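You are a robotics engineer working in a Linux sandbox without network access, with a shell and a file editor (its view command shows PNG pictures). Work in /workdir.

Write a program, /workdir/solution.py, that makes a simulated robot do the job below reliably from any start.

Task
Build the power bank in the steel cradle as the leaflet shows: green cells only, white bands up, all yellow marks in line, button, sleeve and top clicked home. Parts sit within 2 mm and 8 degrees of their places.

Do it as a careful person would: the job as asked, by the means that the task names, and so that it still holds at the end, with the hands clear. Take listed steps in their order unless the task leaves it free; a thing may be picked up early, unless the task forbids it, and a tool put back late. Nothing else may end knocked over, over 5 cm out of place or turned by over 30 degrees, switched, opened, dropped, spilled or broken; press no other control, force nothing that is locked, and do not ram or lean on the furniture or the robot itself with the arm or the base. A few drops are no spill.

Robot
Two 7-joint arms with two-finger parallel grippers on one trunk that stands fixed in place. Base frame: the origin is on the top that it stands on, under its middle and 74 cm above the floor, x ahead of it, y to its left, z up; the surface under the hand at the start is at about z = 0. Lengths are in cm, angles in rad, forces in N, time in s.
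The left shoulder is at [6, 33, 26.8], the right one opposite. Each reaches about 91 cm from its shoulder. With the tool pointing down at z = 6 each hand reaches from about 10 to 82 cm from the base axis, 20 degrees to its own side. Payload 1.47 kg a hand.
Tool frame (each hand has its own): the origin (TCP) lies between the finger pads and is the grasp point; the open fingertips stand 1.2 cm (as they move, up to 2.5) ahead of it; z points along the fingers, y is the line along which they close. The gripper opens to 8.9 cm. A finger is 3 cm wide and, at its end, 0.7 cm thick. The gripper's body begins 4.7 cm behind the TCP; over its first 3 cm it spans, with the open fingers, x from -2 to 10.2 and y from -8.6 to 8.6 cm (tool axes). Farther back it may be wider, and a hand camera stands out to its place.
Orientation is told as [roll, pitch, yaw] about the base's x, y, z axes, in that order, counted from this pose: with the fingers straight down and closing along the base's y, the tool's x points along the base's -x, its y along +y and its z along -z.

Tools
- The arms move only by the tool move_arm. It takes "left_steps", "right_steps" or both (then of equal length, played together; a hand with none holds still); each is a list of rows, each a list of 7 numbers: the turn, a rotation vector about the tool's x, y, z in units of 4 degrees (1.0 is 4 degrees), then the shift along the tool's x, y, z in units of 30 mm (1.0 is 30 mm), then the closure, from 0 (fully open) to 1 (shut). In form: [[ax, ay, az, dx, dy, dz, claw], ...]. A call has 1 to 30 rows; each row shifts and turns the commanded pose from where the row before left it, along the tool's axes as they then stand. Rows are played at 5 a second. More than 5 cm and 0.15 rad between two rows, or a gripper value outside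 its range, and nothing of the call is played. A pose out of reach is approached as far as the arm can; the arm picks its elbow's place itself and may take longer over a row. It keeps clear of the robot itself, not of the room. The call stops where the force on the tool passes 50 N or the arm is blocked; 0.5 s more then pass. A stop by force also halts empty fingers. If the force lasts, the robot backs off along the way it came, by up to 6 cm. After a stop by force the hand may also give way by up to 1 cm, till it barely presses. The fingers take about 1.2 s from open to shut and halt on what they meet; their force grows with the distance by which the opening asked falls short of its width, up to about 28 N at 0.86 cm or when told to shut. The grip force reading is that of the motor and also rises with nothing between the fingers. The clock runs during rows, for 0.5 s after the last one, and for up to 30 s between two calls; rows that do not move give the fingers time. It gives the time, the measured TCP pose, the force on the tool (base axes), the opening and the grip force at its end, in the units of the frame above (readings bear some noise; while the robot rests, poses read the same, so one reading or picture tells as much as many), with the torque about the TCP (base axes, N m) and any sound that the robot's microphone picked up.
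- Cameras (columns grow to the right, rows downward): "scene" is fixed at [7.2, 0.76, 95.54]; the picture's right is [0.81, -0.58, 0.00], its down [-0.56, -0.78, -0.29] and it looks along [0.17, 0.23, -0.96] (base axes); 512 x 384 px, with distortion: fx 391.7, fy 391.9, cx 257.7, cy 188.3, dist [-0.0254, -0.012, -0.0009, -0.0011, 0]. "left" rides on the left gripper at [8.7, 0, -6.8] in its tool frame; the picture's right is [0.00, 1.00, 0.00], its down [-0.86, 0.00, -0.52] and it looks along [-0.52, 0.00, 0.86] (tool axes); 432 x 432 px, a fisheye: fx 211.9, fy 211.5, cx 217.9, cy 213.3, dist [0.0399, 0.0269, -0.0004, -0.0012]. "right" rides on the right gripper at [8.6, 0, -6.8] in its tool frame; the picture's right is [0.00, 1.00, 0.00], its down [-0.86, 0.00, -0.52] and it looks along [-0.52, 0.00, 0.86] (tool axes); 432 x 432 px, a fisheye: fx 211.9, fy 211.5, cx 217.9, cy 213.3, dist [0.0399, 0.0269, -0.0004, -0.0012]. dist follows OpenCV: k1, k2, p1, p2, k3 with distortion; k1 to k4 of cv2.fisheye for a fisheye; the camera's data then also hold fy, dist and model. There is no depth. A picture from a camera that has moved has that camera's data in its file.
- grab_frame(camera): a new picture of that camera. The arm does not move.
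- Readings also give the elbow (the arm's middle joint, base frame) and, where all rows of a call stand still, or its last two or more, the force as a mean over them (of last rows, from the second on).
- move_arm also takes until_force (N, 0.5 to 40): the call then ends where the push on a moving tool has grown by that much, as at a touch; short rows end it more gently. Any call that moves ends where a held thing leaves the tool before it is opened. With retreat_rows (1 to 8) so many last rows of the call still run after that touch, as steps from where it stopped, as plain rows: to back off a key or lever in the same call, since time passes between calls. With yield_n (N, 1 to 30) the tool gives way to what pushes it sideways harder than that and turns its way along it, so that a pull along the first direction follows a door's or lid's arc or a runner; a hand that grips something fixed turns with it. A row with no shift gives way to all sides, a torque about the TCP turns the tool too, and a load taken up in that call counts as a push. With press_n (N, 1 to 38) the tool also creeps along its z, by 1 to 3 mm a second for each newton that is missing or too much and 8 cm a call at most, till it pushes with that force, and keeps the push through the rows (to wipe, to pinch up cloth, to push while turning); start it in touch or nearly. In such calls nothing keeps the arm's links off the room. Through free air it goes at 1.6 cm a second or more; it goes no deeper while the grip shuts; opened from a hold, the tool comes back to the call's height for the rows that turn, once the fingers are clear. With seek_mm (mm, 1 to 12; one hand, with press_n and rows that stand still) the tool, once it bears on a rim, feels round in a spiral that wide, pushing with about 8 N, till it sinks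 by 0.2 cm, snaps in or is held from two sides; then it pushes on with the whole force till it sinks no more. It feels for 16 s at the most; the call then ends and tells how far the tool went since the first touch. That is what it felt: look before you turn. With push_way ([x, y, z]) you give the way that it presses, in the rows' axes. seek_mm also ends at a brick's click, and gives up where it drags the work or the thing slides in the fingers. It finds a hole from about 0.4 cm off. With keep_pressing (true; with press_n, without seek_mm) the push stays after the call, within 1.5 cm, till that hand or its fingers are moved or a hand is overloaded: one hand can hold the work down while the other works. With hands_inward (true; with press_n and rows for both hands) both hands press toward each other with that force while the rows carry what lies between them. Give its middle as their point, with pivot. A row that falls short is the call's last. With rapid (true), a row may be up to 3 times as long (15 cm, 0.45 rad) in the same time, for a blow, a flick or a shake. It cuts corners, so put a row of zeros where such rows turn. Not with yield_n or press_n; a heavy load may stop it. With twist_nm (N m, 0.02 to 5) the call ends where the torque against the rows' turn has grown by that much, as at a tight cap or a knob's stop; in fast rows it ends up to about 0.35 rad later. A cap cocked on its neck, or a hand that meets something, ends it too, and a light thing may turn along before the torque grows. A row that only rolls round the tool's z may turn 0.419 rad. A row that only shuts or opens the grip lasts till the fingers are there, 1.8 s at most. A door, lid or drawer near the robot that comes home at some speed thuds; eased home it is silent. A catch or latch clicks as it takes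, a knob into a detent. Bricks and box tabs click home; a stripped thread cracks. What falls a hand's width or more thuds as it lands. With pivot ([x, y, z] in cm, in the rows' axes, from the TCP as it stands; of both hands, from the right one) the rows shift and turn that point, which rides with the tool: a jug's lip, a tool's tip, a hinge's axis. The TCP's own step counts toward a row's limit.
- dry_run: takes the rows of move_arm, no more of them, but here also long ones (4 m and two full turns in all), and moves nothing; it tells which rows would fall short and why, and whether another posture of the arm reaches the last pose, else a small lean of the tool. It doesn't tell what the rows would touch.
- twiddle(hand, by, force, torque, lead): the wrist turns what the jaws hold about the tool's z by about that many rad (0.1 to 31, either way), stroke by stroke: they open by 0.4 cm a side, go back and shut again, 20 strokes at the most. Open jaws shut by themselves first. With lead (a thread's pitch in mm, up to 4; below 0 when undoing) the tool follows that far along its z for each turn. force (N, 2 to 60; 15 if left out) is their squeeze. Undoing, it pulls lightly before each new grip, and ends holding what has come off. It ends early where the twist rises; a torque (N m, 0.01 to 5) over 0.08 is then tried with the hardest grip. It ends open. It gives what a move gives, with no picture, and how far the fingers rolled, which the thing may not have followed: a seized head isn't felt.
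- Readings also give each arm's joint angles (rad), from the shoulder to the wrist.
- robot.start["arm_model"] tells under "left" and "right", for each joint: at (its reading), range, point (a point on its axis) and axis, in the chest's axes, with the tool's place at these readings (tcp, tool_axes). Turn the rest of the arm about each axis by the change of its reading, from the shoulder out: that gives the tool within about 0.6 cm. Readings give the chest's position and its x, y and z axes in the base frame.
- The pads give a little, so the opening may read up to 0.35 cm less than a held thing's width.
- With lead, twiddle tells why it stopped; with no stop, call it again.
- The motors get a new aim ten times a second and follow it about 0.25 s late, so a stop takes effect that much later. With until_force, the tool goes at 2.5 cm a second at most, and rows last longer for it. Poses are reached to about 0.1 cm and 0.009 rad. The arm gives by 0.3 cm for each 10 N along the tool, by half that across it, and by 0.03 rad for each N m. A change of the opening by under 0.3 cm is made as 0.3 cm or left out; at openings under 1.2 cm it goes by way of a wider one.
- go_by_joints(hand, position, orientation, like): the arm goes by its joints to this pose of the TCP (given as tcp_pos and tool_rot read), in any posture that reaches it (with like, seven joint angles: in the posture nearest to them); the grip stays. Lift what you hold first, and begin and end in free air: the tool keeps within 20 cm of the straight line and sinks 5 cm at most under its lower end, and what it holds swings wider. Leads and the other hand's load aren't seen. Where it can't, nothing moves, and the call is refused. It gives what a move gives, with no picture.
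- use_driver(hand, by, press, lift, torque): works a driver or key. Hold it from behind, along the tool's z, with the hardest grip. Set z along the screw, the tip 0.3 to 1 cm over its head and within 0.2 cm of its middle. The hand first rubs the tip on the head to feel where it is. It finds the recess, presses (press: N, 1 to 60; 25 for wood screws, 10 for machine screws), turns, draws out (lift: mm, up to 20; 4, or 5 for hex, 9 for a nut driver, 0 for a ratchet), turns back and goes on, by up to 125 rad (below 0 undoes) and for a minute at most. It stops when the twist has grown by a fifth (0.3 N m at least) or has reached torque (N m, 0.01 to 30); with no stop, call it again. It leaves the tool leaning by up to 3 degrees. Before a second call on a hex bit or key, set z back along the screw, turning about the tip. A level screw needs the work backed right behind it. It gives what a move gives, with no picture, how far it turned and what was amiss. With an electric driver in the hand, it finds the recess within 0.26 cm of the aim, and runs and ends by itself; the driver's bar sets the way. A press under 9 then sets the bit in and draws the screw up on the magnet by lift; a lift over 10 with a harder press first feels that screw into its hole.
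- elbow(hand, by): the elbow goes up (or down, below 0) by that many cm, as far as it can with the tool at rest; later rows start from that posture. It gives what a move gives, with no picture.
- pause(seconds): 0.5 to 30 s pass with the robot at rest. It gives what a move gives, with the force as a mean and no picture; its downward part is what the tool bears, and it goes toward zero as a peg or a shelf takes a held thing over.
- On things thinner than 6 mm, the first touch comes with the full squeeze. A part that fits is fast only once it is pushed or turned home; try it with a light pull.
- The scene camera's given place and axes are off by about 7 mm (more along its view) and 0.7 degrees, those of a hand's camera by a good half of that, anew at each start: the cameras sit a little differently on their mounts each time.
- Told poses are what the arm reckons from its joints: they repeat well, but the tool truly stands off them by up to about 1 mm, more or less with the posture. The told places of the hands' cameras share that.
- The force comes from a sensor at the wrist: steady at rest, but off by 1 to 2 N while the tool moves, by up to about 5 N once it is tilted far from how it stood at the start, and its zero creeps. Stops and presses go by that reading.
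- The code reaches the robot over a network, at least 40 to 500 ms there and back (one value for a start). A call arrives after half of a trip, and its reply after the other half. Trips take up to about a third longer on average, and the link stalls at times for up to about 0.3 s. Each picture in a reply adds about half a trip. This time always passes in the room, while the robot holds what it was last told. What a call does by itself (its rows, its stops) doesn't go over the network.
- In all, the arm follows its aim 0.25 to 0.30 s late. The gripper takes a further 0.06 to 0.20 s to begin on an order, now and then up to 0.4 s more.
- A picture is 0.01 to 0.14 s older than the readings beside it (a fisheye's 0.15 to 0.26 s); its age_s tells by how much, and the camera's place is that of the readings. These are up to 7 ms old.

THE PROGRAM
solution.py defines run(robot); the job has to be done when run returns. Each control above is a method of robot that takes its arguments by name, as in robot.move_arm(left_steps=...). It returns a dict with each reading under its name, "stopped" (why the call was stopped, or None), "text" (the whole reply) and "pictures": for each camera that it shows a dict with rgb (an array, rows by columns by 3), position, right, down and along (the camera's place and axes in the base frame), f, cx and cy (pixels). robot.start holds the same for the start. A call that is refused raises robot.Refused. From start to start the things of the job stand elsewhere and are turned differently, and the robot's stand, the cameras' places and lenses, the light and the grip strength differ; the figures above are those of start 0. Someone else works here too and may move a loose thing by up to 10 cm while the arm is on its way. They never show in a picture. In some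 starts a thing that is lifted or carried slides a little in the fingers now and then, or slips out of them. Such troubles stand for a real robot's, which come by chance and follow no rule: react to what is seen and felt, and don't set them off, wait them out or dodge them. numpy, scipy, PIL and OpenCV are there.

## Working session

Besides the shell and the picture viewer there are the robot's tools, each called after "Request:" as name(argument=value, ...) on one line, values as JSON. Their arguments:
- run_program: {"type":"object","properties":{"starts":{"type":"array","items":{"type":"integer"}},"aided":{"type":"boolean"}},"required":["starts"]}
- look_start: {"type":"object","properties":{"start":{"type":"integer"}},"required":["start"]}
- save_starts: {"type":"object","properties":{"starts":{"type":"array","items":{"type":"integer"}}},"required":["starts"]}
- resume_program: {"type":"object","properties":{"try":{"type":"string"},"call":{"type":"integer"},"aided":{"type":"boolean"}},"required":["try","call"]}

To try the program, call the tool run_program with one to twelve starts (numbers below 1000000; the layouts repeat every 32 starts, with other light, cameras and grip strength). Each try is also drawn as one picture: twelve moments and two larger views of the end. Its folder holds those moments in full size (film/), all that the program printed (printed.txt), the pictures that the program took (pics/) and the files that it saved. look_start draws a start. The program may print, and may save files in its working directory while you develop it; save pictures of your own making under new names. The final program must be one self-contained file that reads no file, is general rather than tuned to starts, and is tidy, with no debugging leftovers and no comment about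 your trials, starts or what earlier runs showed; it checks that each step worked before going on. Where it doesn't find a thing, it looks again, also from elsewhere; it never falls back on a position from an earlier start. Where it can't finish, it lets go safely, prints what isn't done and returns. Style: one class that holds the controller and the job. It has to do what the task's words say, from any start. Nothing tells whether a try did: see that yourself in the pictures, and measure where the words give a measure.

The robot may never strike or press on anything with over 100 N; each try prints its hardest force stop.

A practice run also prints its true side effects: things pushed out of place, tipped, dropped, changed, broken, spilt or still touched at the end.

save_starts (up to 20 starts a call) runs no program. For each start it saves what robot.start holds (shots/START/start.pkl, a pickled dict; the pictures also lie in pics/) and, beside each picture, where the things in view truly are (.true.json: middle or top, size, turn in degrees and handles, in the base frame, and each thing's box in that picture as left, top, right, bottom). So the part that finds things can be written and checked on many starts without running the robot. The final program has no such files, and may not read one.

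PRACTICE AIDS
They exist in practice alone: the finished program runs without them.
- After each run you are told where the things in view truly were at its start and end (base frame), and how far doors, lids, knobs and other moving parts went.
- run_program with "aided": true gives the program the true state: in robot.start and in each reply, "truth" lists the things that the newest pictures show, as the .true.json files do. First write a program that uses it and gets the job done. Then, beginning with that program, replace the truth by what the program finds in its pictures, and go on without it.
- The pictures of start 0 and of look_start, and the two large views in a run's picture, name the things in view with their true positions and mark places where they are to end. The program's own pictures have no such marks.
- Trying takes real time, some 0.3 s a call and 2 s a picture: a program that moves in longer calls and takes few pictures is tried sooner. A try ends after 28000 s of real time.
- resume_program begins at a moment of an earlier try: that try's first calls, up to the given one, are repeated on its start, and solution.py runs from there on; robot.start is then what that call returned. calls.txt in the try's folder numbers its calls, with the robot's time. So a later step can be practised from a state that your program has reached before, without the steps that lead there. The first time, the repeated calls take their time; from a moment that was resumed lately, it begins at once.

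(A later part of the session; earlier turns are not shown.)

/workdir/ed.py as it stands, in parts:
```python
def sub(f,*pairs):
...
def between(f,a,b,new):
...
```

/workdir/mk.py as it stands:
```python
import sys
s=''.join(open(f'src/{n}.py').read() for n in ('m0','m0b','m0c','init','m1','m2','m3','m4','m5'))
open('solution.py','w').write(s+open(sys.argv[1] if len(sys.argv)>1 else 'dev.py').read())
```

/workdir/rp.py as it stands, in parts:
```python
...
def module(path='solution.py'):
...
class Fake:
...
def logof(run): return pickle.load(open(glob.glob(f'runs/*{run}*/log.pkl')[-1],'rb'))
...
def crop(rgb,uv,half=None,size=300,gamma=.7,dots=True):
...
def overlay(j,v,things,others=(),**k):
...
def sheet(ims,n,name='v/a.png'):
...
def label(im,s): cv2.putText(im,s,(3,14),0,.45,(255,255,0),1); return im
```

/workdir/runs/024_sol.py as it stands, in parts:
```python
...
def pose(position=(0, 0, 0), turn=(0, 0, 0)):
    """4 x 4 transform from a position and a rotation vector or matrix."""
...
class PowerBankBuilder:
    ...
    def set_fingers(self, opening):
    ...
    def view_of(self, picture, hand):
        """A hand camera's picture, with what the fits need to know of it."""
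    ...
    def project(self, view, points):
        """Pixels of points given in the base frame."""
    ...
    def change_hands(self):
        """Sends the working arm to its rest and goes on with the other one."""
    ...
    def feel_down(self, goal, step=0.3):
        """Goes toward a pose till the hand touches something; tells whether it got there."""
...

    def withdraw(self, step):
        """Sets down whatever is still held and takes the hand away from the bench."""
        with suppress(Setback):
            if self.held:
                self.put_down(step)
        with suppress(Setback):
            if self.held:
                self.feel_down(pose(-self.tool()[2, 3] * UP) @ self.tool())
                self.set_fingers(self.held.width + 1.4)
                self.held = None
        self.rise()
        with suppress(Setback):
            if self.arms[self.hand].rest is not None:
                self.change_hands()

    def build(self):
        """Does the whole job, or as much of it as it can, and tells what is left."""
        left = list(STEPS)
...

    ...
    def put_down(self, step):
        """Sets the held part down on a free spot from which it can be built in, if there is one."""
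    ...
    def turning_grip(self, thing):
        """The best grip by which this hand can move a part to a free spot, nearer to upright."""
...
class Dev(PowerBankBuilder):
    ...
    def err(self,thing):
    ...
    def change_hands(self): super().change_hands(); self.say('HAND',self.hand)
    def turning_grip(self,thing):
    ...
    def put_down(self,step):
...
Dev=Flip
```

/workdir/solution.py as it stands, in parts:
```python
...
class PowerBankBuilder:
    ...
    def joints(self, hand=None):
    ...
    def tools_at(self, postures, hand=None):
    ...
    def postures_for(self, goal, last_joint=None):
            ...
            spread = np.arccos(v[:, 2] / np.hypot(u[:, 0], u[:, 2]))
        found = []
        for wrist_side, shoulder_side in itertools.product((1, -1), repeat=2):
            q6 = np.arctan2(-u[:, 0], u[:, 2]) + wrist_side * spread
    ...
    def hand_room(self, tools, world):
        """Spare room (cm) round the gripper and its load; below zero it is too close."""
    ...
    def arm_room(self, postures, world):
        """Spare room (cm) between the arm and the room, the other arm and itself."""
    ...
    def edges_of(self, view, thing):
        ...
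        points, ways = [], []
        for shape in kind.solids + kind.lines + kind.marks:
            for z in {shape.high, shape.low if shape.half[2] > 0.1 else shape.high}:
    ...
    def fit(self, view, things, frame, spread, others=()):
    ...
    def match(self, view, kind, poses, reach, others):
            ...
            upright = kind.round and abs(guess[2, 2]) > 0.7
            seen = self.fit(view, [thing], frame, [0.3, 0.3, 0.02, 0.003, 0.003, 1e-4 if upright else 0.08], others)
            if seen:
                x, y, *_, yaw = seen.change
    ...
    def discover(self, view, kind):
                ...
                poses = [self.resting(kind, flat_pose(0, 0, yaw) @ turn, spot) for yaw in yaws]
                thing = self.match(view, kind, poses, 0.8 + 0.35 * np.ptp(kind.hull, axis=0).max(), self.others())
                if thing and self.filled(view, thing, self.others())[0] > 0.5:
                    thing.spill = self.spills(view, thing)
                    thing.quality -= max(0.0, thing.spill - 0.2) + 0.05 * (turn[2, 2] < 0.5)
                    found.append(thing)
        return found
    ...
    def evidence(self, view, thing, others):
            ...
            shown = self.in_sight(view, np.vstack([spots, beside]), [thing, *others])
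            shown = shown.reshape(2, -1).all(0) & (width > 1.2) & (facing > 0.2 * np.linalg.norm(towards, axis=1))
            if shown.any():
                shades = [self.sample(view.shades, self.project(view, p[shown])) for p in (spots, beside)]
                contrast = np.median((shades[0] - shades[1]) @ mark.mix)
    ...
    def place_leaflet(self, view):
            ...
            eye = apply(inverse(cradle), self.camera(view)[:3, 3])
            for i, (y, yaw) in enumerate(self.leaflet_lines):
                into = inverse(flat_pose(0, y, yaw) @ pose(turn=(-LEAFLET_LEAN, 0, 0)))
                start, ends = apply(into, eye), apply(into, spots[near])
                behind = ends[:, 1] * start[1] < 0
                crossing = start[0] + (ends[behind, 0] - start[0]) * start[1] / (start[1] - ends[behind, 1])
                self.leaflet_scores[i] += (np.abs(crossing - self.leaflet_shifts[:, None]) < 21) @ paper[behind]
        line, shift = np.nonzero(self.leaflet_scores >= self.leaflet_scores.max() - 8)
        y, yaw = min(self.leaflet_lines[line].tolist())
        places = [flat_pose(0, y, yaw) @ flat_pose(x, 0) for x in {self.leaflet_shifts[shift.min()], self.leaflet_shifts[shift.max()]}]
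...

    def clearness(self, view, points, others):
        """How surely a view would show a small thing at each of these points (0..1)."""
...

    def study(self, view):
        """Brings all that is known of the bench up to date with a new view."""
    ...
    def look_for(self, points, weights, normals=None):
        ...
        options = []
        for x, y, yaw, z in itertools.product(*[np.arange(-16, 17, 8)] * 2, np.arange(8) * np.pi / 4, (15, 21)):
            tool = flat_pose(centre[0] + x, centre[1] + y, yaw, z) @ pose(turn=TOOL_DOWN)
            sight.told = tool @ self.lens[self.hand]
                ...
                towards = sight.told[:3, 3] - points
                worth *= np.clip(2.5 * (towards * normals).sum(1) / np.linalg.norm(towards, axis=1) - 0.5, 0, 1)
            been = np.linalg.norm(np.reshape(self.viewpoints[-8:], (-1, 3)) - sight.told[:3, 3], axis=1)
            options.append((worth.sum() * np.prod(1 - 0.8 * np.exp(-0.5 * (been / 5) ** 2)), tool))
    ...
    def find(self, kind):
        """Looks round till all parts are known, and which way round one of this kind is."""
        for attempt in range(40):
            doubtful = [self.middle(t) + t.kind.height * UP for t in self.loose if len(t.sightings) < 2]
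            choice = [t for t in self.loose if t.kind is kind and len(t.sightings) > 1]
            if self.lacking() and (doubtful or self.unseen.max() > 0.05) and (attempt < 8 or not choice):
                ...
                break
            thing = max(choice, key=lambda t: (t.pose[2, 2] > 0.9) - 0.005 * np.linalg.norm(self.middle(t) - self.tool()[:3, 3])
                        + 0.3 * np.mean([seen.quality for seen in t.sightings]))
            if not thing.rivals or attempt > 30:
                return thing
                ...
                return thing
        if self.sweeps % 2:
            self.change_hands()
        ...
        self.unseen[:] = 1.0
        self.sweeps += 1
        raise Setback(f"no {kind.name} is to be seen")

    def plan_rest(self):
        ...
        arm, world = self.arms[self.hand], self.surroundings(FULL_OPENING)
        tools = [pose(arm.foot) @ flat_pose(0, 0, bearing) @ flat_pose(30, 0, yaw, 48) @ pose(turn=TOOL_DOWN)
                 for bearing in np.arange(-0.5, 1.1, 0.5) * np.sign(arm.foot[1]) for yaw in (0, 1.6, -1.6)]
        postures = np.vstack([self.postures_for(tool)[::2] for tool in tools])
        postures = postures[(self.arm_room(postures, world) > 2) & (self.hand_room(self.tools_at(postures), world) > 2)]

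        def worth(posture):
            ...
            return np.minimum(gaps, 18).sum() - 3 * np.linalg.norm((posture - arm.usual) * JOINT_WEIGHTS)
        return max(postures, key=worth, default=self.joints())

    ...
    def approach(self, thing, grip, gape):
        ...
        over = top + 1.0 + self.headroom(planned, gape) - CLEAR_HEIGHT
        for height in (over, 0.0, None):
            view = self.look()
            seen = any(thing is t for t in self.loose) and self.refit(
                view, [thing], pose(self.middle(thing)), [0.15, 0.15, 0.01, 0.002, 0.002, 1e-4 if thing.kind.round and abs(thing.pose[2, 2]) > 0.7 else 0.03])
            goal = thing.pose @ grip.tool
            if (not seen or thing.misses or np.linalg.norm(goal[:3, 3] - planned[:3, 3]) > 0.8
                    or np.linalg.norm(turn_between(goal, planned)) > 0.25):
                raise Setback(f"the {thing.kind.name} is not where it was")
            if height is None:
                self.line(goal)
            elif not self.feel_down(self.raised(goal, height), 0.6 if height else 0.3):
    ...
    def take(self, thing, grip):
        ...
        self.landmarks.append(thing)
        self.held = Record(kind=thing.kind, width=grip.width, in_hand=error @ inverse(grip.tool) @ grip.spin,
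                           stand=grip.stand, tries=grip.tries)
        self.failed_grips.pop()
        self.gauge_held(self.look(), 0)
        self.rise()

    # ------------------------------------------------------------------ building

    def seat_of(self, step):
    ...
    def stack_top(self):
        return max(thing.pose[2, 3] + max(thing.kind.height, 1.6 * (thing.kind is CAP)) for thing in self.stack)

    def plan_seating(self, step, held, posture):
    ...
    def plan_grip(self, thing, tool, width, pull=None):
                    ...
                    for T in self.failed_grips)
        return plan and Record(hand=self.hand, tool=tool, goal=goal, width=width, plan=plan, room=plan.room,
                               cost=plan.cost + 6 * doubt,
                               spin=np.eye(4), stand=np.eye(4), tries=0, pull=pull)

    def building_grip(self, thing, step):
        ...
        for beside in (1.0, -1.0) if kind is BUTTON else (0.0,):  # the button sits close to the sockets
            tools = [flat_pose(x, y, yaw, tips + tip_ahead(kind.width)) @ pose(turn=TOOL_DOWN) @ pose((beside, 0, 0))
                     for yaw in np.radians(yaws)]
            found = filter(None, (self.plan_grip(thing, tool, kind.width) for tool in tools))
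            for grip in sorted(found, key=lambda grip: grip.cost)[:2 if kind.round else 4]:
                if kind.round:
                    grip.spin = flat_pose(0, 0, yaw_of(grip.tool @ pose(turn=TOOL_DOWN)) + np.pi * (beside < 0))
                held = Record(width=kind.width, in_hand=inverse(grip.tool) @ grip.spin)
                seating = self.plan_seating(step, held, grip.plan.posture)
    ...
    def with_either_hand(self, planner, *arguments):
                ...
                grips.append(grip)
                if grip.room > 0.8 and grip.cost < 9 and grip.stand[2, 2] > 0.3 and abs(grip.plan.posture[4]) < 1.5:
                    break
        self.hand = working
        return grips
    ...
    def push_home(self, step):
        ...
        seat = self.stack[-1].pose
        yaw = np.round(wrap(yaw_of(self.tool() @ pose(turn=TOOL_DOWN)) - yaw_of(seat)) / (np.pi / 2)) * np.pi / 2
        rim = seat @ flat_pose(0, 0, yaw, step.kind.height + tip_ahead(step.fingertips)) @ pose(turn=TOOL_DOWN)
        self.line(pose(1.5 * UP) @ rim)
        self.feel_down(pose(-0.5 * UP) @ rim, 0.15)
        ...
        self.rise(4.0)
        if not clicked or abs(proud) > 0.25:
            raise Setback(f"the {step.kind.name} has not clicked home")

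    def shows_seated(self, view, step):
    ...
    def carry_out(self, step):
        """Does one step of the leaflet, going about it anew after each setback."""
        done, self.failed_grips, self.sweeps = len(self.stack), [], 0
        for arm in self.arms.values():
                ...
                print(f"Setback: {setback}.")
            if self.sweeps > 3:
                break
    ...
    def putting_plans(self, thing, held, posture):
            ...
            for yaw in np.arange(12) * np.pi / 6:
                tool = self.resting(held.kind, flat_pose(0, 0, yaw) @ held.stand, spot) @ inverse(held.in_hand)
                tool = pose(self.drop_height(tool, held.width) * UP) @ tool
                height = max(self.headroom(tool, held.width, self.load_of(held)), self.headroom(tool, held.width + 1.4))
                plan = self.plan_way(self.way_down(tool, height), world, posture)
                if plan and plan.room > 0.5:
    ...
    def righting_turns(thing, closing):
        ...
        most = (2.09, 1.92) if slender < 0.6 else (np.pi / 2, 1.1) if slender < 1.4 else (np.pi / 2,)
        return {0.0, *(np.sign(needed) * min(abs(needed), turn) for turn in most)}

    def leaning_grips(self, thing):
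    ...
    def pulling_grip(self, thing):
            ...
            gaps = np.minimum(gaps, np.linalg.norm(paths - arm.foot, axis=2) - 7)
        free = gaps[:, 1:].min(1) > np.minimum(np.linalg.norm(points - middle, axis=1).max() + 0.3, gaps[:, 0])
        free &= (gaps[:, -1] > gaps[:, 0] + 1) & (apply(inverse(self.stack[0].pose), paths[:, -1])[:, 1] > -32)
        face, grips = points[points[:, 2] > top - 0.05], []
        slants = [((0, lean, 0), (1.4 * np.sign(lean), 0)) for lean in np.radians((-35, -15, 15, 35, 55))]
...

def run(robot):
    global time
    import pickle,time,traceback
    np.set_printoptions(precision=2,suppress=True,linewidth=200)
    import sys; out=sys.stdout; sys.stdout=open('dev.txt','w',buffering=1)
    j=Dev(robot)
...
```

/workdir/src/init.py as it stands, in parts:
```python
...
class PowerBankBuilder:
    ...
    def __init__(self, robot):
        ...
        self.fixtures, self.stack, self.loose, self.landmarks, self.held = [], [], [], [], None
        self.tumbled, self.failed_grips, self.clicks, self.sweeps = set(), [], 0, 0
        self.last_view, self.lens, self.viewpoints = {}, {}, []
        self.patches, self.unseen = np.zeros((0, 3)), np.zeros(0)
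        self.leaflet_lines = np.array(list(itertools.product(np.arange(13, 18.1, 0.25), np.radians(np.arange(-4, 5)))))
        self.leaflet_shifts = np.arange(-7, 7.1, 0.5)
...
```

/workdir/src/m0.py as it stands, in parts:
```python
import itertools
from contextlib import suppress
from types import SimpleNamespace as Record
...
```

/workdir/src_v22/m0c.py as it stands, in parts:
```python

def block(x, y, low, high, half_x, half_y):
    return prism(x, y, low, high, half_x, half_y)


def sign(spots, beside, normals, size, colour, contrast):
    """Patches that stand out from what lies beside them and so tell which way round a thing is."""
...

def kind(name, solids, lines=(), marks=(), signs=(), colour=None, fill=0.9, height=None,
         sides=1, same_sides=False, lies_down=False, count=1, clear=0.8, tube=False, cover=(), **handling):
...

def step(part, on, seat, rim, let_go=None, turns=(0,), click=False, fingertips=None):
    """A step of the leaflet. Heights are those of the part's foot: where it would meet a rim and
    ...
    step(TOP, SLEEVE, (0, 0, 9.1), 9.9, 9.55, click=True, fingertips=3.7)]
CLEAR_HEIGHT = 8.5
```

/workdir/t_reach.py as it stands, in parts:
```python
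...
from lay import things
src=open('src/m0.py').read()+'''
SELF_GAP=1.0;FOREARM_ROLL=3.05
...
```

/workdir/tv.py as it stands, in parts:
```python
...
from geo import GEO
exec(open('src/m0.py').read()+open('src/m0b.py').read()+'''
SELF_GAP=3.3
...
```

View /workdir/v/a.png

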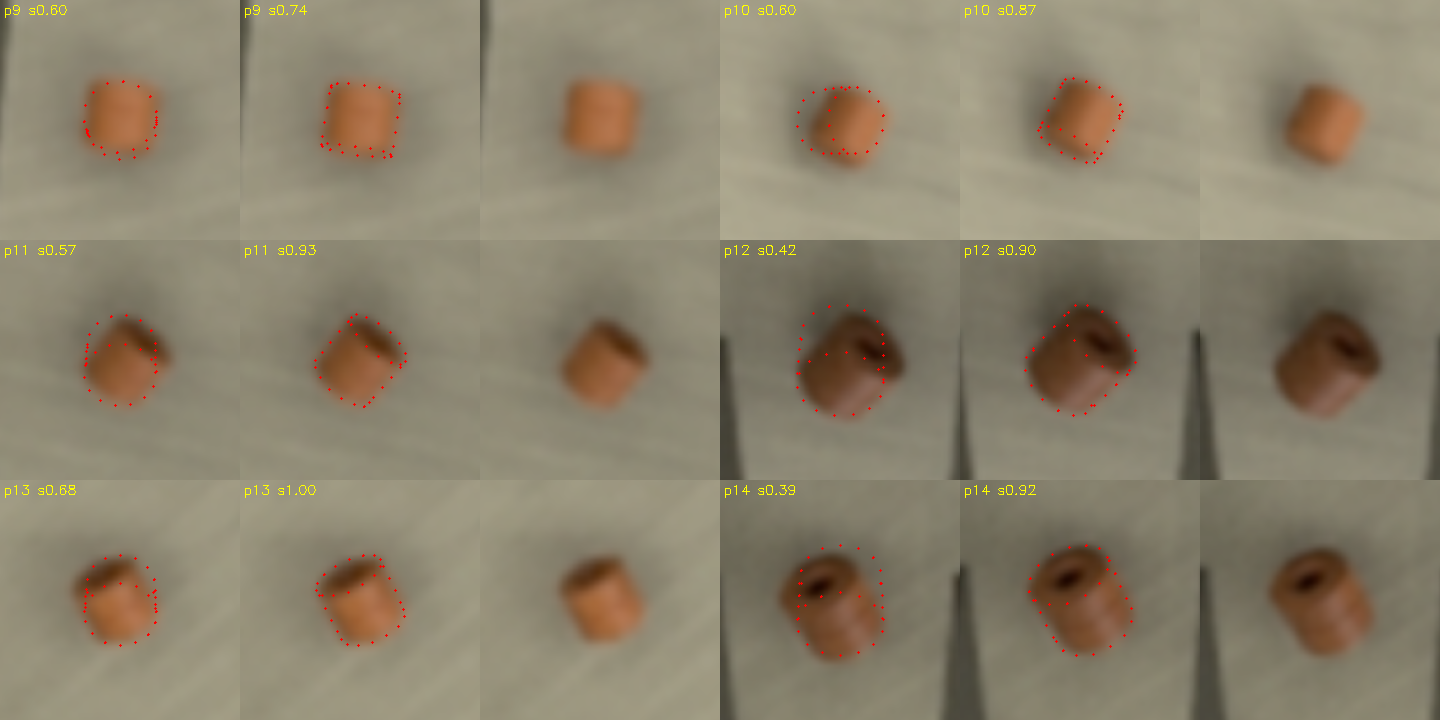

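```bash
cd /workdir && cat > tmp_n.py <<'E'
from rp import *
m=module('runs/024_sol.py'); start,log=logof('024_start9'); j=m.Dev(Fake(start,log,0)); j.mounts['left']=m.pose((0.21,-0.19,0.99))
ims=[]; n=0
for c,a,r in log:
    if r: j.state.update(r)
    if c=='grab_frame':
        n+=1
        t=[t for t in r['truth'] if t['name']=='black top cap']
        if t and n in (21,23,30,33,38,39,40,41,42,43,44,45,46,48,49,50,51,52):
            v=j.view_of(r['pictures']['left'],'left')
            uv=j.project(v,np.array(t[0]['centre'])+np.array([[3,3,0],[-3,3,0],[3,-3,0],[-3,-3,0]]))
            ims.append(label(crop(v.rgb,uv,size=240,dots=False,gamma=.5),'p%d'%n))
sheet(ims,6)
E
python3 tmp_n.py
```

```text
(no output)
```

View /workdir/v/a.png

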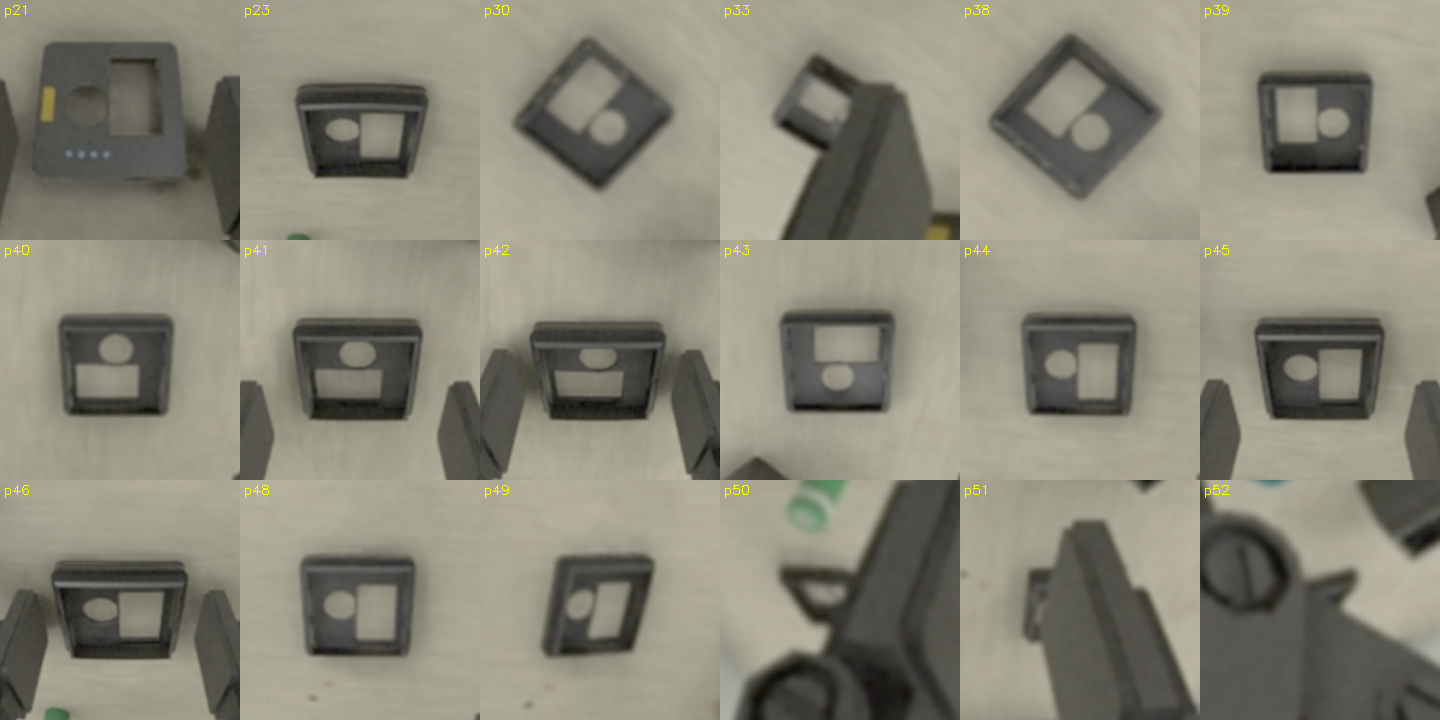

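```bash
cd /workdir && cat ed.py && cp -r src src_v24 && awk 'length>110 {print FILENAME": "FNR": "length}' src/*.py | wc -l
```

```text
def sub(f,*pairs):
    f='/workdir/'+(f if '.' in f else f'src/{f}.py'); s=open(f).read()
    for a,b in zip(pairs[::2],pairs[1::2]):
        assert s.count(a)==1,(f,s.count(a),a)
        s=s.replace(a,b)
    open(f,'w').write(s)
def between(f,a,b,new):
    f='/workdir/'+(f if '.' in f else f'src/{f}.py'); s=open(f).read(); i=s.index(a); k=s.index(b,i+1) if b else len(s)
    open(f,'w').write(s[:i]+new+s[k:])
27
```

```bash
cd /workdir && cat > tmp_ed.py <<'E'
from ed import *
sub('m0','import itertools\n','''"""Builds the power bank in the steel cradle, going by the hand cameras, force and sound.

Wire models of the cradle and the parts are fitted to the pictures, which also corrects the
cameras' mounts. Each part is taken, measured in the fingers, lowered in by touch, clicked home
where it has to be, and looked at again. A part that was moved or dropped is searched for, and
one that lies badly is first turned upright or brought to a free spot. Lengths are in cm.
"""
import itertools
''')
s=open('src/m0.py').read().rstrip()+'\n\n\n'; open('src/m0.py','w').write(s)
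s=open('src/m0b.py').read().strip()+'\n\n\n'; open('src/m0b.py','w').write(s)
sub('m0c','''def block(x, y, low, high, half_x, half_y):
    return prism(x, y, low, high, half_x, half_y)


''','')
between('m0c','def kind(','def step(','''def kind(name, solids, lines=(), marks=(), signs=(), cover=(), colour=None, fill=0.9, clear=0.8,
         height=None, sides=1, same_sides=False, tube=False, falls=None, count=1, width=0, hold=None):
    """What a thing looks like and how it is held.

    fill, clear: the shares of its inside that have its colour, and of its edges that show.
    cover: solids of another colour. sides: how often its outline repeats in a turn (0: round).
    falls: the angle by which it may have tipped after a drop. hold: where the fingertips go.
    """
    body = solids[0]
    height = height or max(solid.high for solid in solids)
    middle = pose((0, 0, height / 2))
    twins = [flat_pose(0, 0, k * np.pi / 2) for k in range(1 if same_sides else 4)]
    if signs and hold:
        twins += [middle @ pose(turn=(np.pi, 0, 0)) @ inverse(middle) @ twin for twin in twins]
    rests = [(np.eye(4), 2 * np.pi / sides if sides else 0)]
    if falls:
        rests.append((pose(turn=(falls, 0, 0)), np.pi))
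    inner = body.middle + body.half * list(itertools.product((-0.6, -0.2, 0.2, 0.6), repeat=3))
    if tube:
        inner[:, :2] *= 0.93 * body.half[0] / np.abs(inner[:, :2]).max(1, keepdims=True)
    hull = np.vstack([np.insert(s.ring, 2, z, axis=1) for s in solids for z in (s.low, s.high)])
    return Record(name=name, solids=solids, shapes=[*solids, *lines, *marks], signs=signs,
                  cover=Record(solids=cover), colour=np.array(colour), fill=fill, clear=clear,
                  height=height, middle=middle[:3, 3], hull=hull, inner=inner, round=not sides,
                  twins=twins, rests=rests, count=count, width=width, hold=hold)


# Colours are ranges of brightness, redness and blueness, as logarithms relative to the table.
ANY, GREY_RED, GREY_BLUE = (-9, 9), (-0.16, 0.08), (0.06, 0.45)
ON_ITS_SIDE, FACE_DOWN = np.pi / 2, np.pi
CRADLE = kind("cradle", [prism(0, 0, 0, 1.6, 4.76, corner=0.75), prism(0, 0, 1.6, 2.45, 3.16)],
              lines=[flat(0, 0, 2.45, 2.7)], marks=[flat(0, -4, 1.6, 0.7, 0.3)],
              signs=[yellow_mark(-4, 1.6, 0.6, 0.25)],
              colour=[(-1.3, 0.5), GREY_RED, GREY_BLUE], clear=0.65, sides=4)
SHELL = kind("shell", [prism(0, 0, 0, 2.55, 2.47, corner=0.38), prism(0, 0, 2.55, 3.55, 2.27)],
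             lines=[flat(0, 0, 3.55, 2.08)], marks=[prism(0, -2.5, 1.1, 2.35, 0.5, 0.02)],
             signs=[yellow_mark(-2.5, 1.6, 1.0, 0.2, (0, -1, 0))],
             colour=[(-9, -1.2), (-0.27, 9), (-0.05, 9)], clear=0.62, height=3.6, sides=4,
             falls=ON_ITS_SIDE, width=5.0, hold=(0, 0, 1.6))
CELL = kind("cell", [disc(0, 0, 0, 6.4, 0.88)],
            lines=[flat(0, 0, 6.4, 0.52, corner=0.52)], marks=[disc(0, 0, 5.43, 5.89, 0.89)],
            signs=[white_band(0.89, 5.66, 4.6)],
            colour=[ANY, (-9, -0.2), (-9, -0.1)], height=6.5, sides=0, same_sides=True,
            falls=ON_ITS_SIDE, count=4, width=1.8, hold=(0, 0, 5.2))
CAP = kind("cap", [prism(0, 0, 0, 0.9, 2.23, corner=0.2)],
           lines=[flat(0.7, 0, 0.9, 0.3, 1.3), flat(-0.7, 0, 0.9, 0.3, 1.3)],
           marks=[flat(0, -2.08, 0.9, 0.5, 0.15)], signs=[yellow_mark(-2.05, 0.9, 0.35, 0.08)],
           colour=[(-0.45, 9), GREY_RED, (0.05, 0.45)], fill=0.8, sides=2,
           falls=FACE_DOWN, width=4.45, hold=(0, 0, 0.15))
SOCKETS = prism(-0.4, 0.85, 0.2, 1.5, 1.28, 0.76, 0.2)
BOARD = kind("board", [prism(0, 0, 0, 0.14, 1.9, corner=0.3), SOCKETS], cover=[SOCKETS],
             lines=[flat(1.4, 1.4, 0.14, 0.2, corner=0.2), flat(-1.4, -1.4, 0.14, 0.2, corner=0.2)],
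             marks=[flat(0, -1.74, 0.14, 0.5, 0.18)], signs=[yellow_mark(-1.72, 0.14, 0.36, 0.2)],
             colour=[ANY, (-9, -0.09), (0.27, 9)], fill=0.55,
             falls=FACE_DOWN, width=2.6, hold=(-0.4, 0.85, 0.6))
BUTTON = kind("button", [disc(0, 0, 0, 1.02, 0.59)],
              signs=[hollows([(0, 0, 0)] * 2, [(0.44, 0, 0), (0, 0.44, 0)], -UP, 0.5)],
              colour=[ANY, (0.25, 9), (-9, -0.1)], height=1.1, sides=0, same_sides=True,
              falls=ON_ITS_SIDE, width=1.2, hold=(0, 0, 0.2))
SLEEVE = kind("sleeve", [prism(0, 0, 0, 5.32, 2.5, corner=0.44)], tube=True,
              lines=[flat(0, 0, 5.32, 2.33, corner=0.28)],
              colour=[ANY, (-9, -0.35), (-0.1, 0.35)], fill=0.7, clear=0.75, height=5.4, sides=4,
              same_sides=True, falls=ON_ITS_SIDE, width=5.0, hold=(0, 0, 3.4))
TOP = kind("top", [prism(0, 0, 0.45, 1.08, 2.5, corner=0.44), prism(0, 0, 0, 0.45, 2.29, corner=0.2)],
           lines=[flat(-0.4, 0.86, 1.08, 1.45, 0.89), flat(0, -0.78, 1.08, 0.75, corner=0.75)],
           marks=[flat(0, -2.1, 1.08, 0.62, 0.2)], signs=[yellow_mark(-2.1, 1.08, 0.4, 0.2)],
           colour=[(-1.7, -0.4), GREY_RED, GREY_BLUE], fill=0.5, height=1.1,
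           falls=FACE_DOWN, width=5.0, hold=(0, 0, 0.3))
PARTS = [SHELL, CELL, CAP, BOARD, BUTTON, SLEEVE, TOP]

# The fixed bench in the cradle's frame: two walls, the cell stand, its rusty cell, two instruments.
BENCH = kind("bench", [prism(-33.3, 0, 0, 150, 5, 150), prism(0, 42, 0, 150, 150, 5),
                       prism(18, -3.5, 0, 2.2, 2, 10.8), prism(18, 0.8, 0, 7.1, 0.9, 0.9),
                       prism(54, 13.5, 0, 9.4, 19.5, 5.5), prism(54, 29.4, 0, 28, 21, 7.8)])
LEAFLET = kind("leaflet", [prism(0, 0.15, 0, 29.5, 21, 0.15), prism(0, 0, 9, 30, 21, 1.2)])
LEAFLET_LEAN = pose(turn=(-0.44, 0, 0))
LEAFLET_LINES = np.array(list(itertools.product(np.arange(13, 18.1, 0.25), np.radians(range(-4, 5)))))
LEAFLET_SHIFTS = np.arange(-7, 7.1, 0.5)


''')
sub('m0c','CLEAR_HEIGHT = 8.5\n','')
s=open('src/m0c.py').read().strip()+'\n\n'; open('src/m0c.py','w').write(s)
s=open('src/init.py').read().strip()+'\n\n'; open('src/init.py','w').write('CLEAR_HEIGHT = 8.5  # cm; above this the hand clears all loose parts\n'+s)
between('init','        self.leaflet_lines =',None,'        self.leaflet_scores = np.zeros((len(LEAFLET_LINES), len(LEAFLET_SHIFTS)))\n\n')
sub('init','self.clicks, self.sweeps = set()','self.clicks, self.strikes = set()')
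sub('m2','kind.solids + kind.lines + kind.marks','kind.shapes')
sub('m3','''            seen = self.fit(view, [thing], frame, [0.3, 0.3, 0.02, 0.003, 0.003, 1e-4 if upright else 0.08], others)
''','''            spread = [0.3, 0.3, 0.02, 0.003, 0.003, 1e-4 if upright else 0.08]
            seen = self.fit(view, [thing], frame, spread, others)
''','''                thing = self.match(view, kind, poses, 0.8 + 0.35 * np.ptp(kind.hull, axis=0).max(), self.others())
''','''                thing = self.match(view, kind, poses, reach, self.others())
''','''        found = []
        for turn, span in kind.rests''','''        found, reach = [], 0.8 + 0.35 * np.ptp(kind.hull, axis=0).max()
        for turn, span in kind.rests''','''                    thing.spill = self.spills(view, thing)
                    thing.quality -= max(0.0, thing.spill - 0.2) + 0.05 * (turn[2, 2] < 0.5)
''','''                    thing.quality -= max(0.0, self.spills(view, thing) - 0.2) + 0.05 * (turn[2, 2] < 0.5)
''','''            shown = shown.reshape(2, -1).all(0) & (width > 1.2) & (facing > 0.2 * np.linalg.norm(towards, axis=1))
''','''            shown = shown.reshape(2, -1).all(0) & (width > 1.2)
            shown &= facing > 0.2 * np.linalg.norm(towards, axis=1)
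''','enumerate(self.leaflet_lines)','enumerate(LEAFLET_LINES)','''flat_pose(0, y, yaw) @ pose(turn=(-LEAFLET_LEAN, 0, 0)))''','flat_pose(0, y, yaw) @ LEAFLET_LEAN)',
'''                crossing = start[0] + (ends[behind, 0] - start[0]) * start[1] / (start[1] - ends[behind, 1])
                self.leaflet_scores[i] += (np.abs(crossing - self.leaflet_shifts[:, None]) < 21) @ paper[behind]
''','''                share = start[1] / (start[1] - ends[behind, 1])
                crossing = start[0] + share * (ends[behind, 0] - start[0])
                self.leaflet_scores[i] += (np.abs(crossing - LEAFLET_SHIFTS[:, None]) < 21) @ paper[behind]
''')
between('m3','        y, yaw = min(self.leaflet_lines','    def clearness','''        nearest = cradle @ flat_pose(0, *min(LEAFLET_LINES[line].tolist()))
        self.fixtures = [Record(kind=BENCH, pose=cradle)]
        for x in {LEAFLET_SHIFTS[shift.min()], LEAFLET_SHIFTS[shift.max()]}:
            self.fixtures.append(Record(kind=LEAFLET, pose=nearest @ flat_pose(x, 0) @ LEAFLET_LEAN))

''')
between('m3','    def study(self, view):',None,'''    def place_cradle(self, view):
        """Takes the cradle from a view that plainly shows it and its mark, and maps the table by it."""
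        found = [thing for thing in self.discover(view, CRADLE) if thing.quality > 0.7]
        for thing in found:
            self.orient(thing)
        found = [thing for thing in found if thing.margin > 0.5]
        if found:
            cradle = max(found, key=lambda thing: thing.quality)
            cradle.seat, self.stack = np.eye(4), [cradle]
            patches = self.ground(3.0).reshape(-1, 3)
            x, y, _ = apply(inverse(cradle.pose), patches).T
            taken = (np.maximum(abs(x), abs(y)) <= 5) | (abs(x - 18) <= 2.5) & (abs(y + 3.5) <= 11)
            self.patches = patches[((y < 15) | (x > 22)) & ~taken]
            self.unseen = np.exp(-0.5 * (np.linalg.norm(self.patches - cradle.pose[:3, 3], axis=1) / 20) ** 2)

    def study(self, view):
        """Brings all that is known of the bench up to date with a new view."""
        self.views_taken[view.hand] += 1
        self.read_colours(view)
        if self.stack:
            self.track(view, self.stack[0])
        else:
            self.place_cradle(view)
        if not self.stack:
            return
        self.place_leaflet(view)
        for thing in list(self.loose):
            self.track(view, thing)
        wanted = [k for k in PARTS if sum(t.kind is k for t in self.others(*self.loose)) < k.count]
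        found = [t for t in self.loose if len(t.sightings) < 2 and t.sightings[-1].view is not view]
        self.loose = [thing for thing in self.loose if all(thing is not t for t in found)]
        found += [thing for k in wanted for thing in self.discover(view, k)]
        for thing in sorted(found, key=lambda thing: -thing.quality):
            if thing.quality > 0.7 and not any(self.overlap(thing, t) for t in self.others()):
                self.loose.append(thing)
        self.adjust([self.stack[0], *self.loose, *self.landmarks])
        for thing in self.loose:
            if thing.sightings[-1].view is view:
                self.orient(thing)
        self.unseen *= 1 - self.clearness(view, self.patches, self.others())
''')
sub('m4','''        for x, y, yaw, z in itertools.product(*[np.arange(-16, 17, 8)] * 2, np.arange(8) * np.pi / 4, (15, 21)):
''','''        shifts = np.arange(-16, 17, 8)
        for x, y, yaw, z in itertools.product(shifts, shifts, np.arange(8) * np.pi / 4, (15, 21)):
''','''                worth *= np.clip(2.5 * (towards * normals).sum(1) / np.linalg.norm(towards, axis=1) - 0.5, 0, 1)
''','''                facing = (towards * normals).sum(1) / np.linalg.norm(towards, axis=1)
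                worth *= np.clip(2.5 * facing - 0.5, 0, 1)
''','''            thing = max(choice, key=lambda t: (t.pose[2, 2] > 0.9) - 0.005 * np.linalg.norm(self.middle(t) - self.tool()[:3, 3])
                        + 0.3 * np.mean([seen.quality for seen in t.sightings]))
''','''            thing = max(choice, key=appeal)
''','''is."""
        for attempt in range(40):
''','''is."""
        def appeal(part):
            return ((part.pose[2, 2] > 0.9) + 0.3 * np.mean([seen.quality for seen in part.sightings])
                    - 0.005 * np.linalg.norm(self.middle(part) - self.tool()[:3, 3]))

        for attempt in range(40):
''','''        if self.sweeps % 2:''','''        if self.strikes % 2:''','        self.sweeps += 1\n','        self.strikes += 1\n',
'''        tools = [pose(arm.foot) @ flat_pose(0, 0, bearing) @ flat_pose(30, 0, yaw, 48) @ pose(turn=TOOL_DOWN)
                 for bearing in np.arange(-0.5, 1.1, 0.5) * np.sign(arm.foot[1]) for yaw in (0, 1.6, -1.6)]
''','''        tools = [flat_pose(*arm.foot[:2], bearing) @ flat_pose(30, 0, yaw, 48) @ pose(turn=TOOL_DOWN)
                 for bearing in np.arange(-0.5, 1.1, 0.5) * np.sign(arm.foot[1]) for yaw in (0, 1.6, -1.6)]
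''','''        postures = postures[(self.arm_room(postures, world) > 2) & (self.hand_room(self.tools_at(postures), world) > 2)]
''','''        room = np.minimum(self.arm_room(postures, world), self.hand_room(self.tools_at(postures), world))
''','max(postures, key=worth, default=self.joints())','max(postures[room > 2], key=worth, default=self.joints())',
'''            view = self.look()
            seen = any(thing is t for t in self.loose) and self.refit(
                view, [thing], pose(self.middle(thing)), [0.15, 0.15, 0.01, 0.002, 0.002, 1e-4 if thing.kind.round and abs(thing.pose[2, 2]) > 0.7 else 0.03])
            goal = thing.pose @ grip.tool
            if (not seen or thing.misses or np.linalg.norm(goal[:3, 3] - planned[:3, 3]) > 0.8
                    or np.linalg.norm(turn_between(goal, planned)) > 0.25):
''','''            view = self.look()
            known = any(thing is t for t in self.loose)
            seen = known and not thing.misses and self.refit(view, [thing], pose(self.middle(thing)), spread)
            if known and not seen:
                self.lose(thing, 4.0)
            goal = thing.pose @ grip.tool
            if (not seen or np.linalg.norm(goal[:3, 3] - planned[:3, 3]) > 0.8
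                    or np.linalg.norm(turn_between(goal, planned)) > 0.25):
''','''        for height in (over, 0.0, None):
''','''        upright = thing.kind.round and abs(thing.pose[2, 2]) > 0.7
        spread = [0.15, 0.15, 0.01, 0.002, 0.002, 1e-4 if upright else 0.03]
        for height in (over, 0.0, None):
''','''        self.held = Record(kind=thing.kind, width=grip.width, in_hand=error @ inverse(grip.tool) @ grip.spin,
                           stand=grip.stand, tries=grip.tries)
''','''        self.held = Record(kind=thing.kind, width=grip.width, stand=grip.stand, tries=grip.tries,
                           in_hand=error @ inverse(grip.tool) @ grip.spin)
''','''        return max(thing.pose[2, 3] + max(thing.kind.height, 1.6 * (thing.kind is CAP)) for thing in self.stack)
''','''        """The height of the build so far; the cap's posts stand out above its plate."""
        return max(t.pose[2, 3] + (1.6 if t.kind is CAP else t.kind.height) for t in self.stack)
''','''        return plan and Record(hand=self.hand, tool=tool, goal=goal, width=width, plan=plan, room=plan.room,
                               cost=plan.cost + 6 * doubt,
                               spin=np.eye(4), stand=np.eye(4), tries=0, pull=pull)
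''','''        return plan and Record(hand=self.hand, tool=tool, goal=goal, width=width, pull=pull, plan=plan,
                               room=plan.room, cost=plan.cost + 6 * doubt,
                               spin=np.eye(4), stand=np.eye(4), tries=0)
''','''            tools = [flat_pose(x, y, yaw, tips + tip_ahead(kind.width)) @ pose(turn=TOOL_DOWN) @ pose((beside, 0, 0))
                     for yaw in np.radians(yaws)]
''','''            down = pose((-beside, 0, tips + tip_ahead(kind.width)), TOOL_DOWN)
            tools = [flat_pose(x, y, yaw) @ down for yaw in np.radians(yaws)]
''','''                    grip.spin = flat_pose(0, 0, yaw_of(grip.tool @ pose(turn=TOOL_DOWN)) + np.pi * (beside < 0))
''','''                    grip.spin = flat_pose(0, 0, yaw_of(grip.tool) + np.pi * (beside >= 0))
''','''                if grip.room > 0.8 and grip.cost < 9 and grip.stand[2, 2] > 0.3 and abs(grip.plan.posture[4]) < 1.5:
                    break
''','''                easy = grip.room > 0.8 and grip.cost < 9 and abs(grip.plan.posture[4]) < 1.5
                if easy and grip.stand[2, 2] > 0.3:
                    break
''','''        yaw = np.round(wrap(yaw_of(self.tool() @ pose(turn=TOOL_DOWN)) - yaw_of(seat)) / (np.pi / 2)) * np.pi / 2
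        rim = seat @ flat_pose(0, 0, yaw, step.kind.height + tip_ahead(step.fingertips)) @ pose(turn=TOOL_DOWN)
''','''        quarters = np.round(yaw_of(inverse(seat) @ self.tool() @ pose(turn=TOOL_DOWN)) / (np.pi / 2))
        height = step.kind.height + tip_ahead(step.fingertips)
        rim = seat @ flat_pose(0, 0, quarters * np.pi / 2, height) @ pose(turn=TOOL_DOWN)
''','''        if not clicked or abs(proud) > 0.25:
''','''        if not clicked or abs(proud) > 0.25:
            self.strikes += 1
''','self.failed_grips, self.sweeps = len','self.failed_grips, self.strikes = len','if self.sweeps > 3','if self.strikes > 3')
sub('m5','''                tool = self.resting(held.kind, flat_pose(0, 0, yaw) @ held.stand, spot) @ inverse(held.in_hand)
                tool = pose(self.drop_height(tool, held.width) * UP) @ tool
                height = max(self.headroom(tool, held.width, self.load_of(held)), self.headroom(tool, held.width + 1.4))
''','''                part = self.resting(held.kind, flat_pose(0, 0, yaw) @ held.stand, spot)
                tool = part @ inverse(held.in_hand)
                tool = pose(self.drop_height(tool, held.width) * UP) @ tool
                height = max(self.headroom(tool, held.width, self.load_of(held)),
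                             self.headroom(tool, held.width + 1.4))
''','''        self.rise()
        self.lose(held, 4.0)
''','''        self.rise()
        self.tumbled.add(held.kind.name)
        self.lose(held, 4.0)
''','''        return {0.0, *(np.sign(needed) * min(abs(needed), turn) for turn in most)}
''','''        ways = (1, -1) if up[2] < -0.95 else (np.sign(needed),)
        return {0.0, *(way * min(abs(needed), turn) for turn in most for way in ways)}
''','''        free = gaps[:, 1:].min(1) > np.minimum(np.linalg.norm(points - middle, axis=1).max() + 0.3, gaps[:, 0])
        free &= (gaps[:, -1] > gaps[:, 0] + 1) & (apply(inverse(self.stack[0].pose), paths[:, -1])[:, 1] > -32)
''','''        radius = np.linalg.norm(points - middle, axis=1).max()
        free = (gaps[:, 1:].min(1) > np.minimum(radius + 0.3, gaps[:, 0])) & (gaps[:, -1] > gaps[:, 0] + 1)
        free &= apply(inverse(self.stack[0].pose), paths[:, -1])[:, 1] > -32  # short of the table's edge
''')
open('final.py','w').write('''

def run(robot):
    PowerBankBuilder(robot).build()
''')
E
python3 tmp_ed.py && python3 mk.py final.py && awk 'length>110 {print FILENAME": "FNR": "length": "$0}' solution.py; python3 -m pyflakes solution.py 2>&1 | head; python3 -m pycodestyle --max-line-length=110 solution.py 2>&1 | head; wc solution.py
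```

```text
python3.13: No module named pyflakes
python3.13: No module named pycodestyle
  1822  11577 100570 solution.py
```

```bash
cd /workdir && python3 - <<'E'
from ed import *
between('m4','    def withdraw(','    def build(','''    def withdraw(self, step):
        """Sets down whatever is still held and takes the hand away from the bench."""
        mishaps = suppress(Setback, self.robot.Refused)
        with mishaps:
            if self.held:
                self.put_down(step)
        with mishaps:
            if self.held:
                self.feel_down(pose(-self.tool()[2, 3] * UP) @ self.tool())
                self.set_fingers(self.held.width + 1.4)
                self.held = None
        with mishaps:
            self.rise()
            if self.arms[self.hand].rest is not None:
                self.change_hands()

''')
E
python3 mk.py && cat > tmp_n.py <<'E'
from rp import *
m=module(); start,log=logof('024_start9'); j=m.Dev(Fake(start,log,0)); j.say=lambda *a:None
for h in j.arms:
    j.last_view[h]=j.view_of(start['pictures'][h],h); j.study(j.last_view[h])
n=0
for c,a,r in log:
    if r: j.state.update(r)
    if c=='grab_frame':
        n+=1; j.truth=r['truth']
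        if n>49: break
        if n in (20,21,22) or 24<n<38: continue
        if n==23: j.tumbled.add('top'); j.loose=[t for t in j.loose if t.kind is not m.TOP]
        v=j.view_of(r['pictures']['left'],'left'); j.study(v)
        if n>=23: print(n,[(j.err(t),len(t.sightings),t.misses,round(t.sightings[-1].support,2),round(t.margin,1),len(t.rivals)) for t in j.loose if t.kind is m.TOP])
t=[t for t in j.loose if t.kind is m.TOP][0]
j.say=lambda *a:print(*a); j.arms['right'].rest=j.joints('right'); j.turning_grip(t)
E
time python3 tmp_n.py
```

```text
23 [('top err [-0.09  0.04 -0.07] 0.3 tilt 0/180', 1, 0, np.float64(0.61), np.float64(0.2), 7)]
24 [('top err [-0.09  0.03 -0.07] 0.2 tilt 0/180', 1, 0, np.float64(0.61), np.float64(0.2), 7)]
38 [('top err [-0.09  0.03 -0.07] 0.2 tilt 180/180', 2, 0, np.float64(0.61), np.float64(0.2), 4)]
39 [('top err [-0.09  0.03 -0.07] 0.2 tilt 180/180', 2, 1, np.float64(0.61), np.float64(0.2), 4)]
40 [('top err [-0.08  0.04 -0.07] 0.3 tilt 180/180', 3, 0, np.float64(0.54), np.float64(1.2), 0)]
41 [('top err [-0.07  0.04 -0.07] 0.2 tilt 180/180', 4, 0, np.float64(0.66), np.float64(1.9), 0)]
42 [('top err [-0.07  0.04 -0.07] 0.2 tilt 180/180', 4, 1, np.float64(0.66), np.float64(1.9), 0)]
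43 [('top err [-0.07  0.04 -0.07] 0.1 tilt 180/180', 4, 2, np.float64(0.66), np.float64(1.9), 0)]
44 [('top err [-0.07  0.03 -0.07] 0.2 tilt 180/180', 5, 0, np.float64(0.56), np.float64(2.7), 0)]
45 [('top err [-0.07  0.03 -0.07] 0.2 tilt 180/180', 6, 0, np.float64(0.56), np.float64(3.6), 0)]
46 [('top err [-0.07  0.02 -0.07] 0.3 tilt 180/180', 7, 0, np.float64(0.59), np.float64(4.6), 0)]
47 [('top err [-0.21  0.01 -0.07] 0.3 tilt 180/180', 8, 0, np.float64(0.55), np.float64(5.6), 0)]
48 []
49 []Traceback (most recent call last):
  File "/workdir/tmp_n.py", line 15, in <module>
    t=[t for t in j.loose if t.kind is m.TOP][0]
      ~~~~~~~~~~~~~~~~~~~~~~~~~~~~~~~~~~~~~~~^^^
IndexError: list index out of range

real	1m10.404s
user	1m8.971s
sys	0m0.967s
```

```bash
cd /workdir && cat >> tmp_n.py <<'E'
E
python3 - <<'E'
s=open('/workdir/tmp_n.py').read()
s=s.replace("t=[t for t in j.loose if t.kind is m.TOP][0]\n","sheet(ims,4); t=keep\n").replace("n=0\n","n=0; ims=[]\n")
s=s.replace("        if n>=23: print","        if n in (38,39,41,42,43,44,45,46):\n            keep=[t for t in j.loose if t.kind is m.TOP][0]; ims.append(overlay(j,v,[keep],size=360,gamma=.45))\n        if 0: print").replace("n>49","n>46")
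open('/workdir/tmp_n.py','w').write(s)
E
python3 tmp_n.py
```

```text
  turning left top err [-0.21  0.02 -0.07] 0.3 tilt 180/180 lean 0 -> 0 w 5.0 worth 1.2 room 4.0 q5 -0.0 cpu 4.9
```

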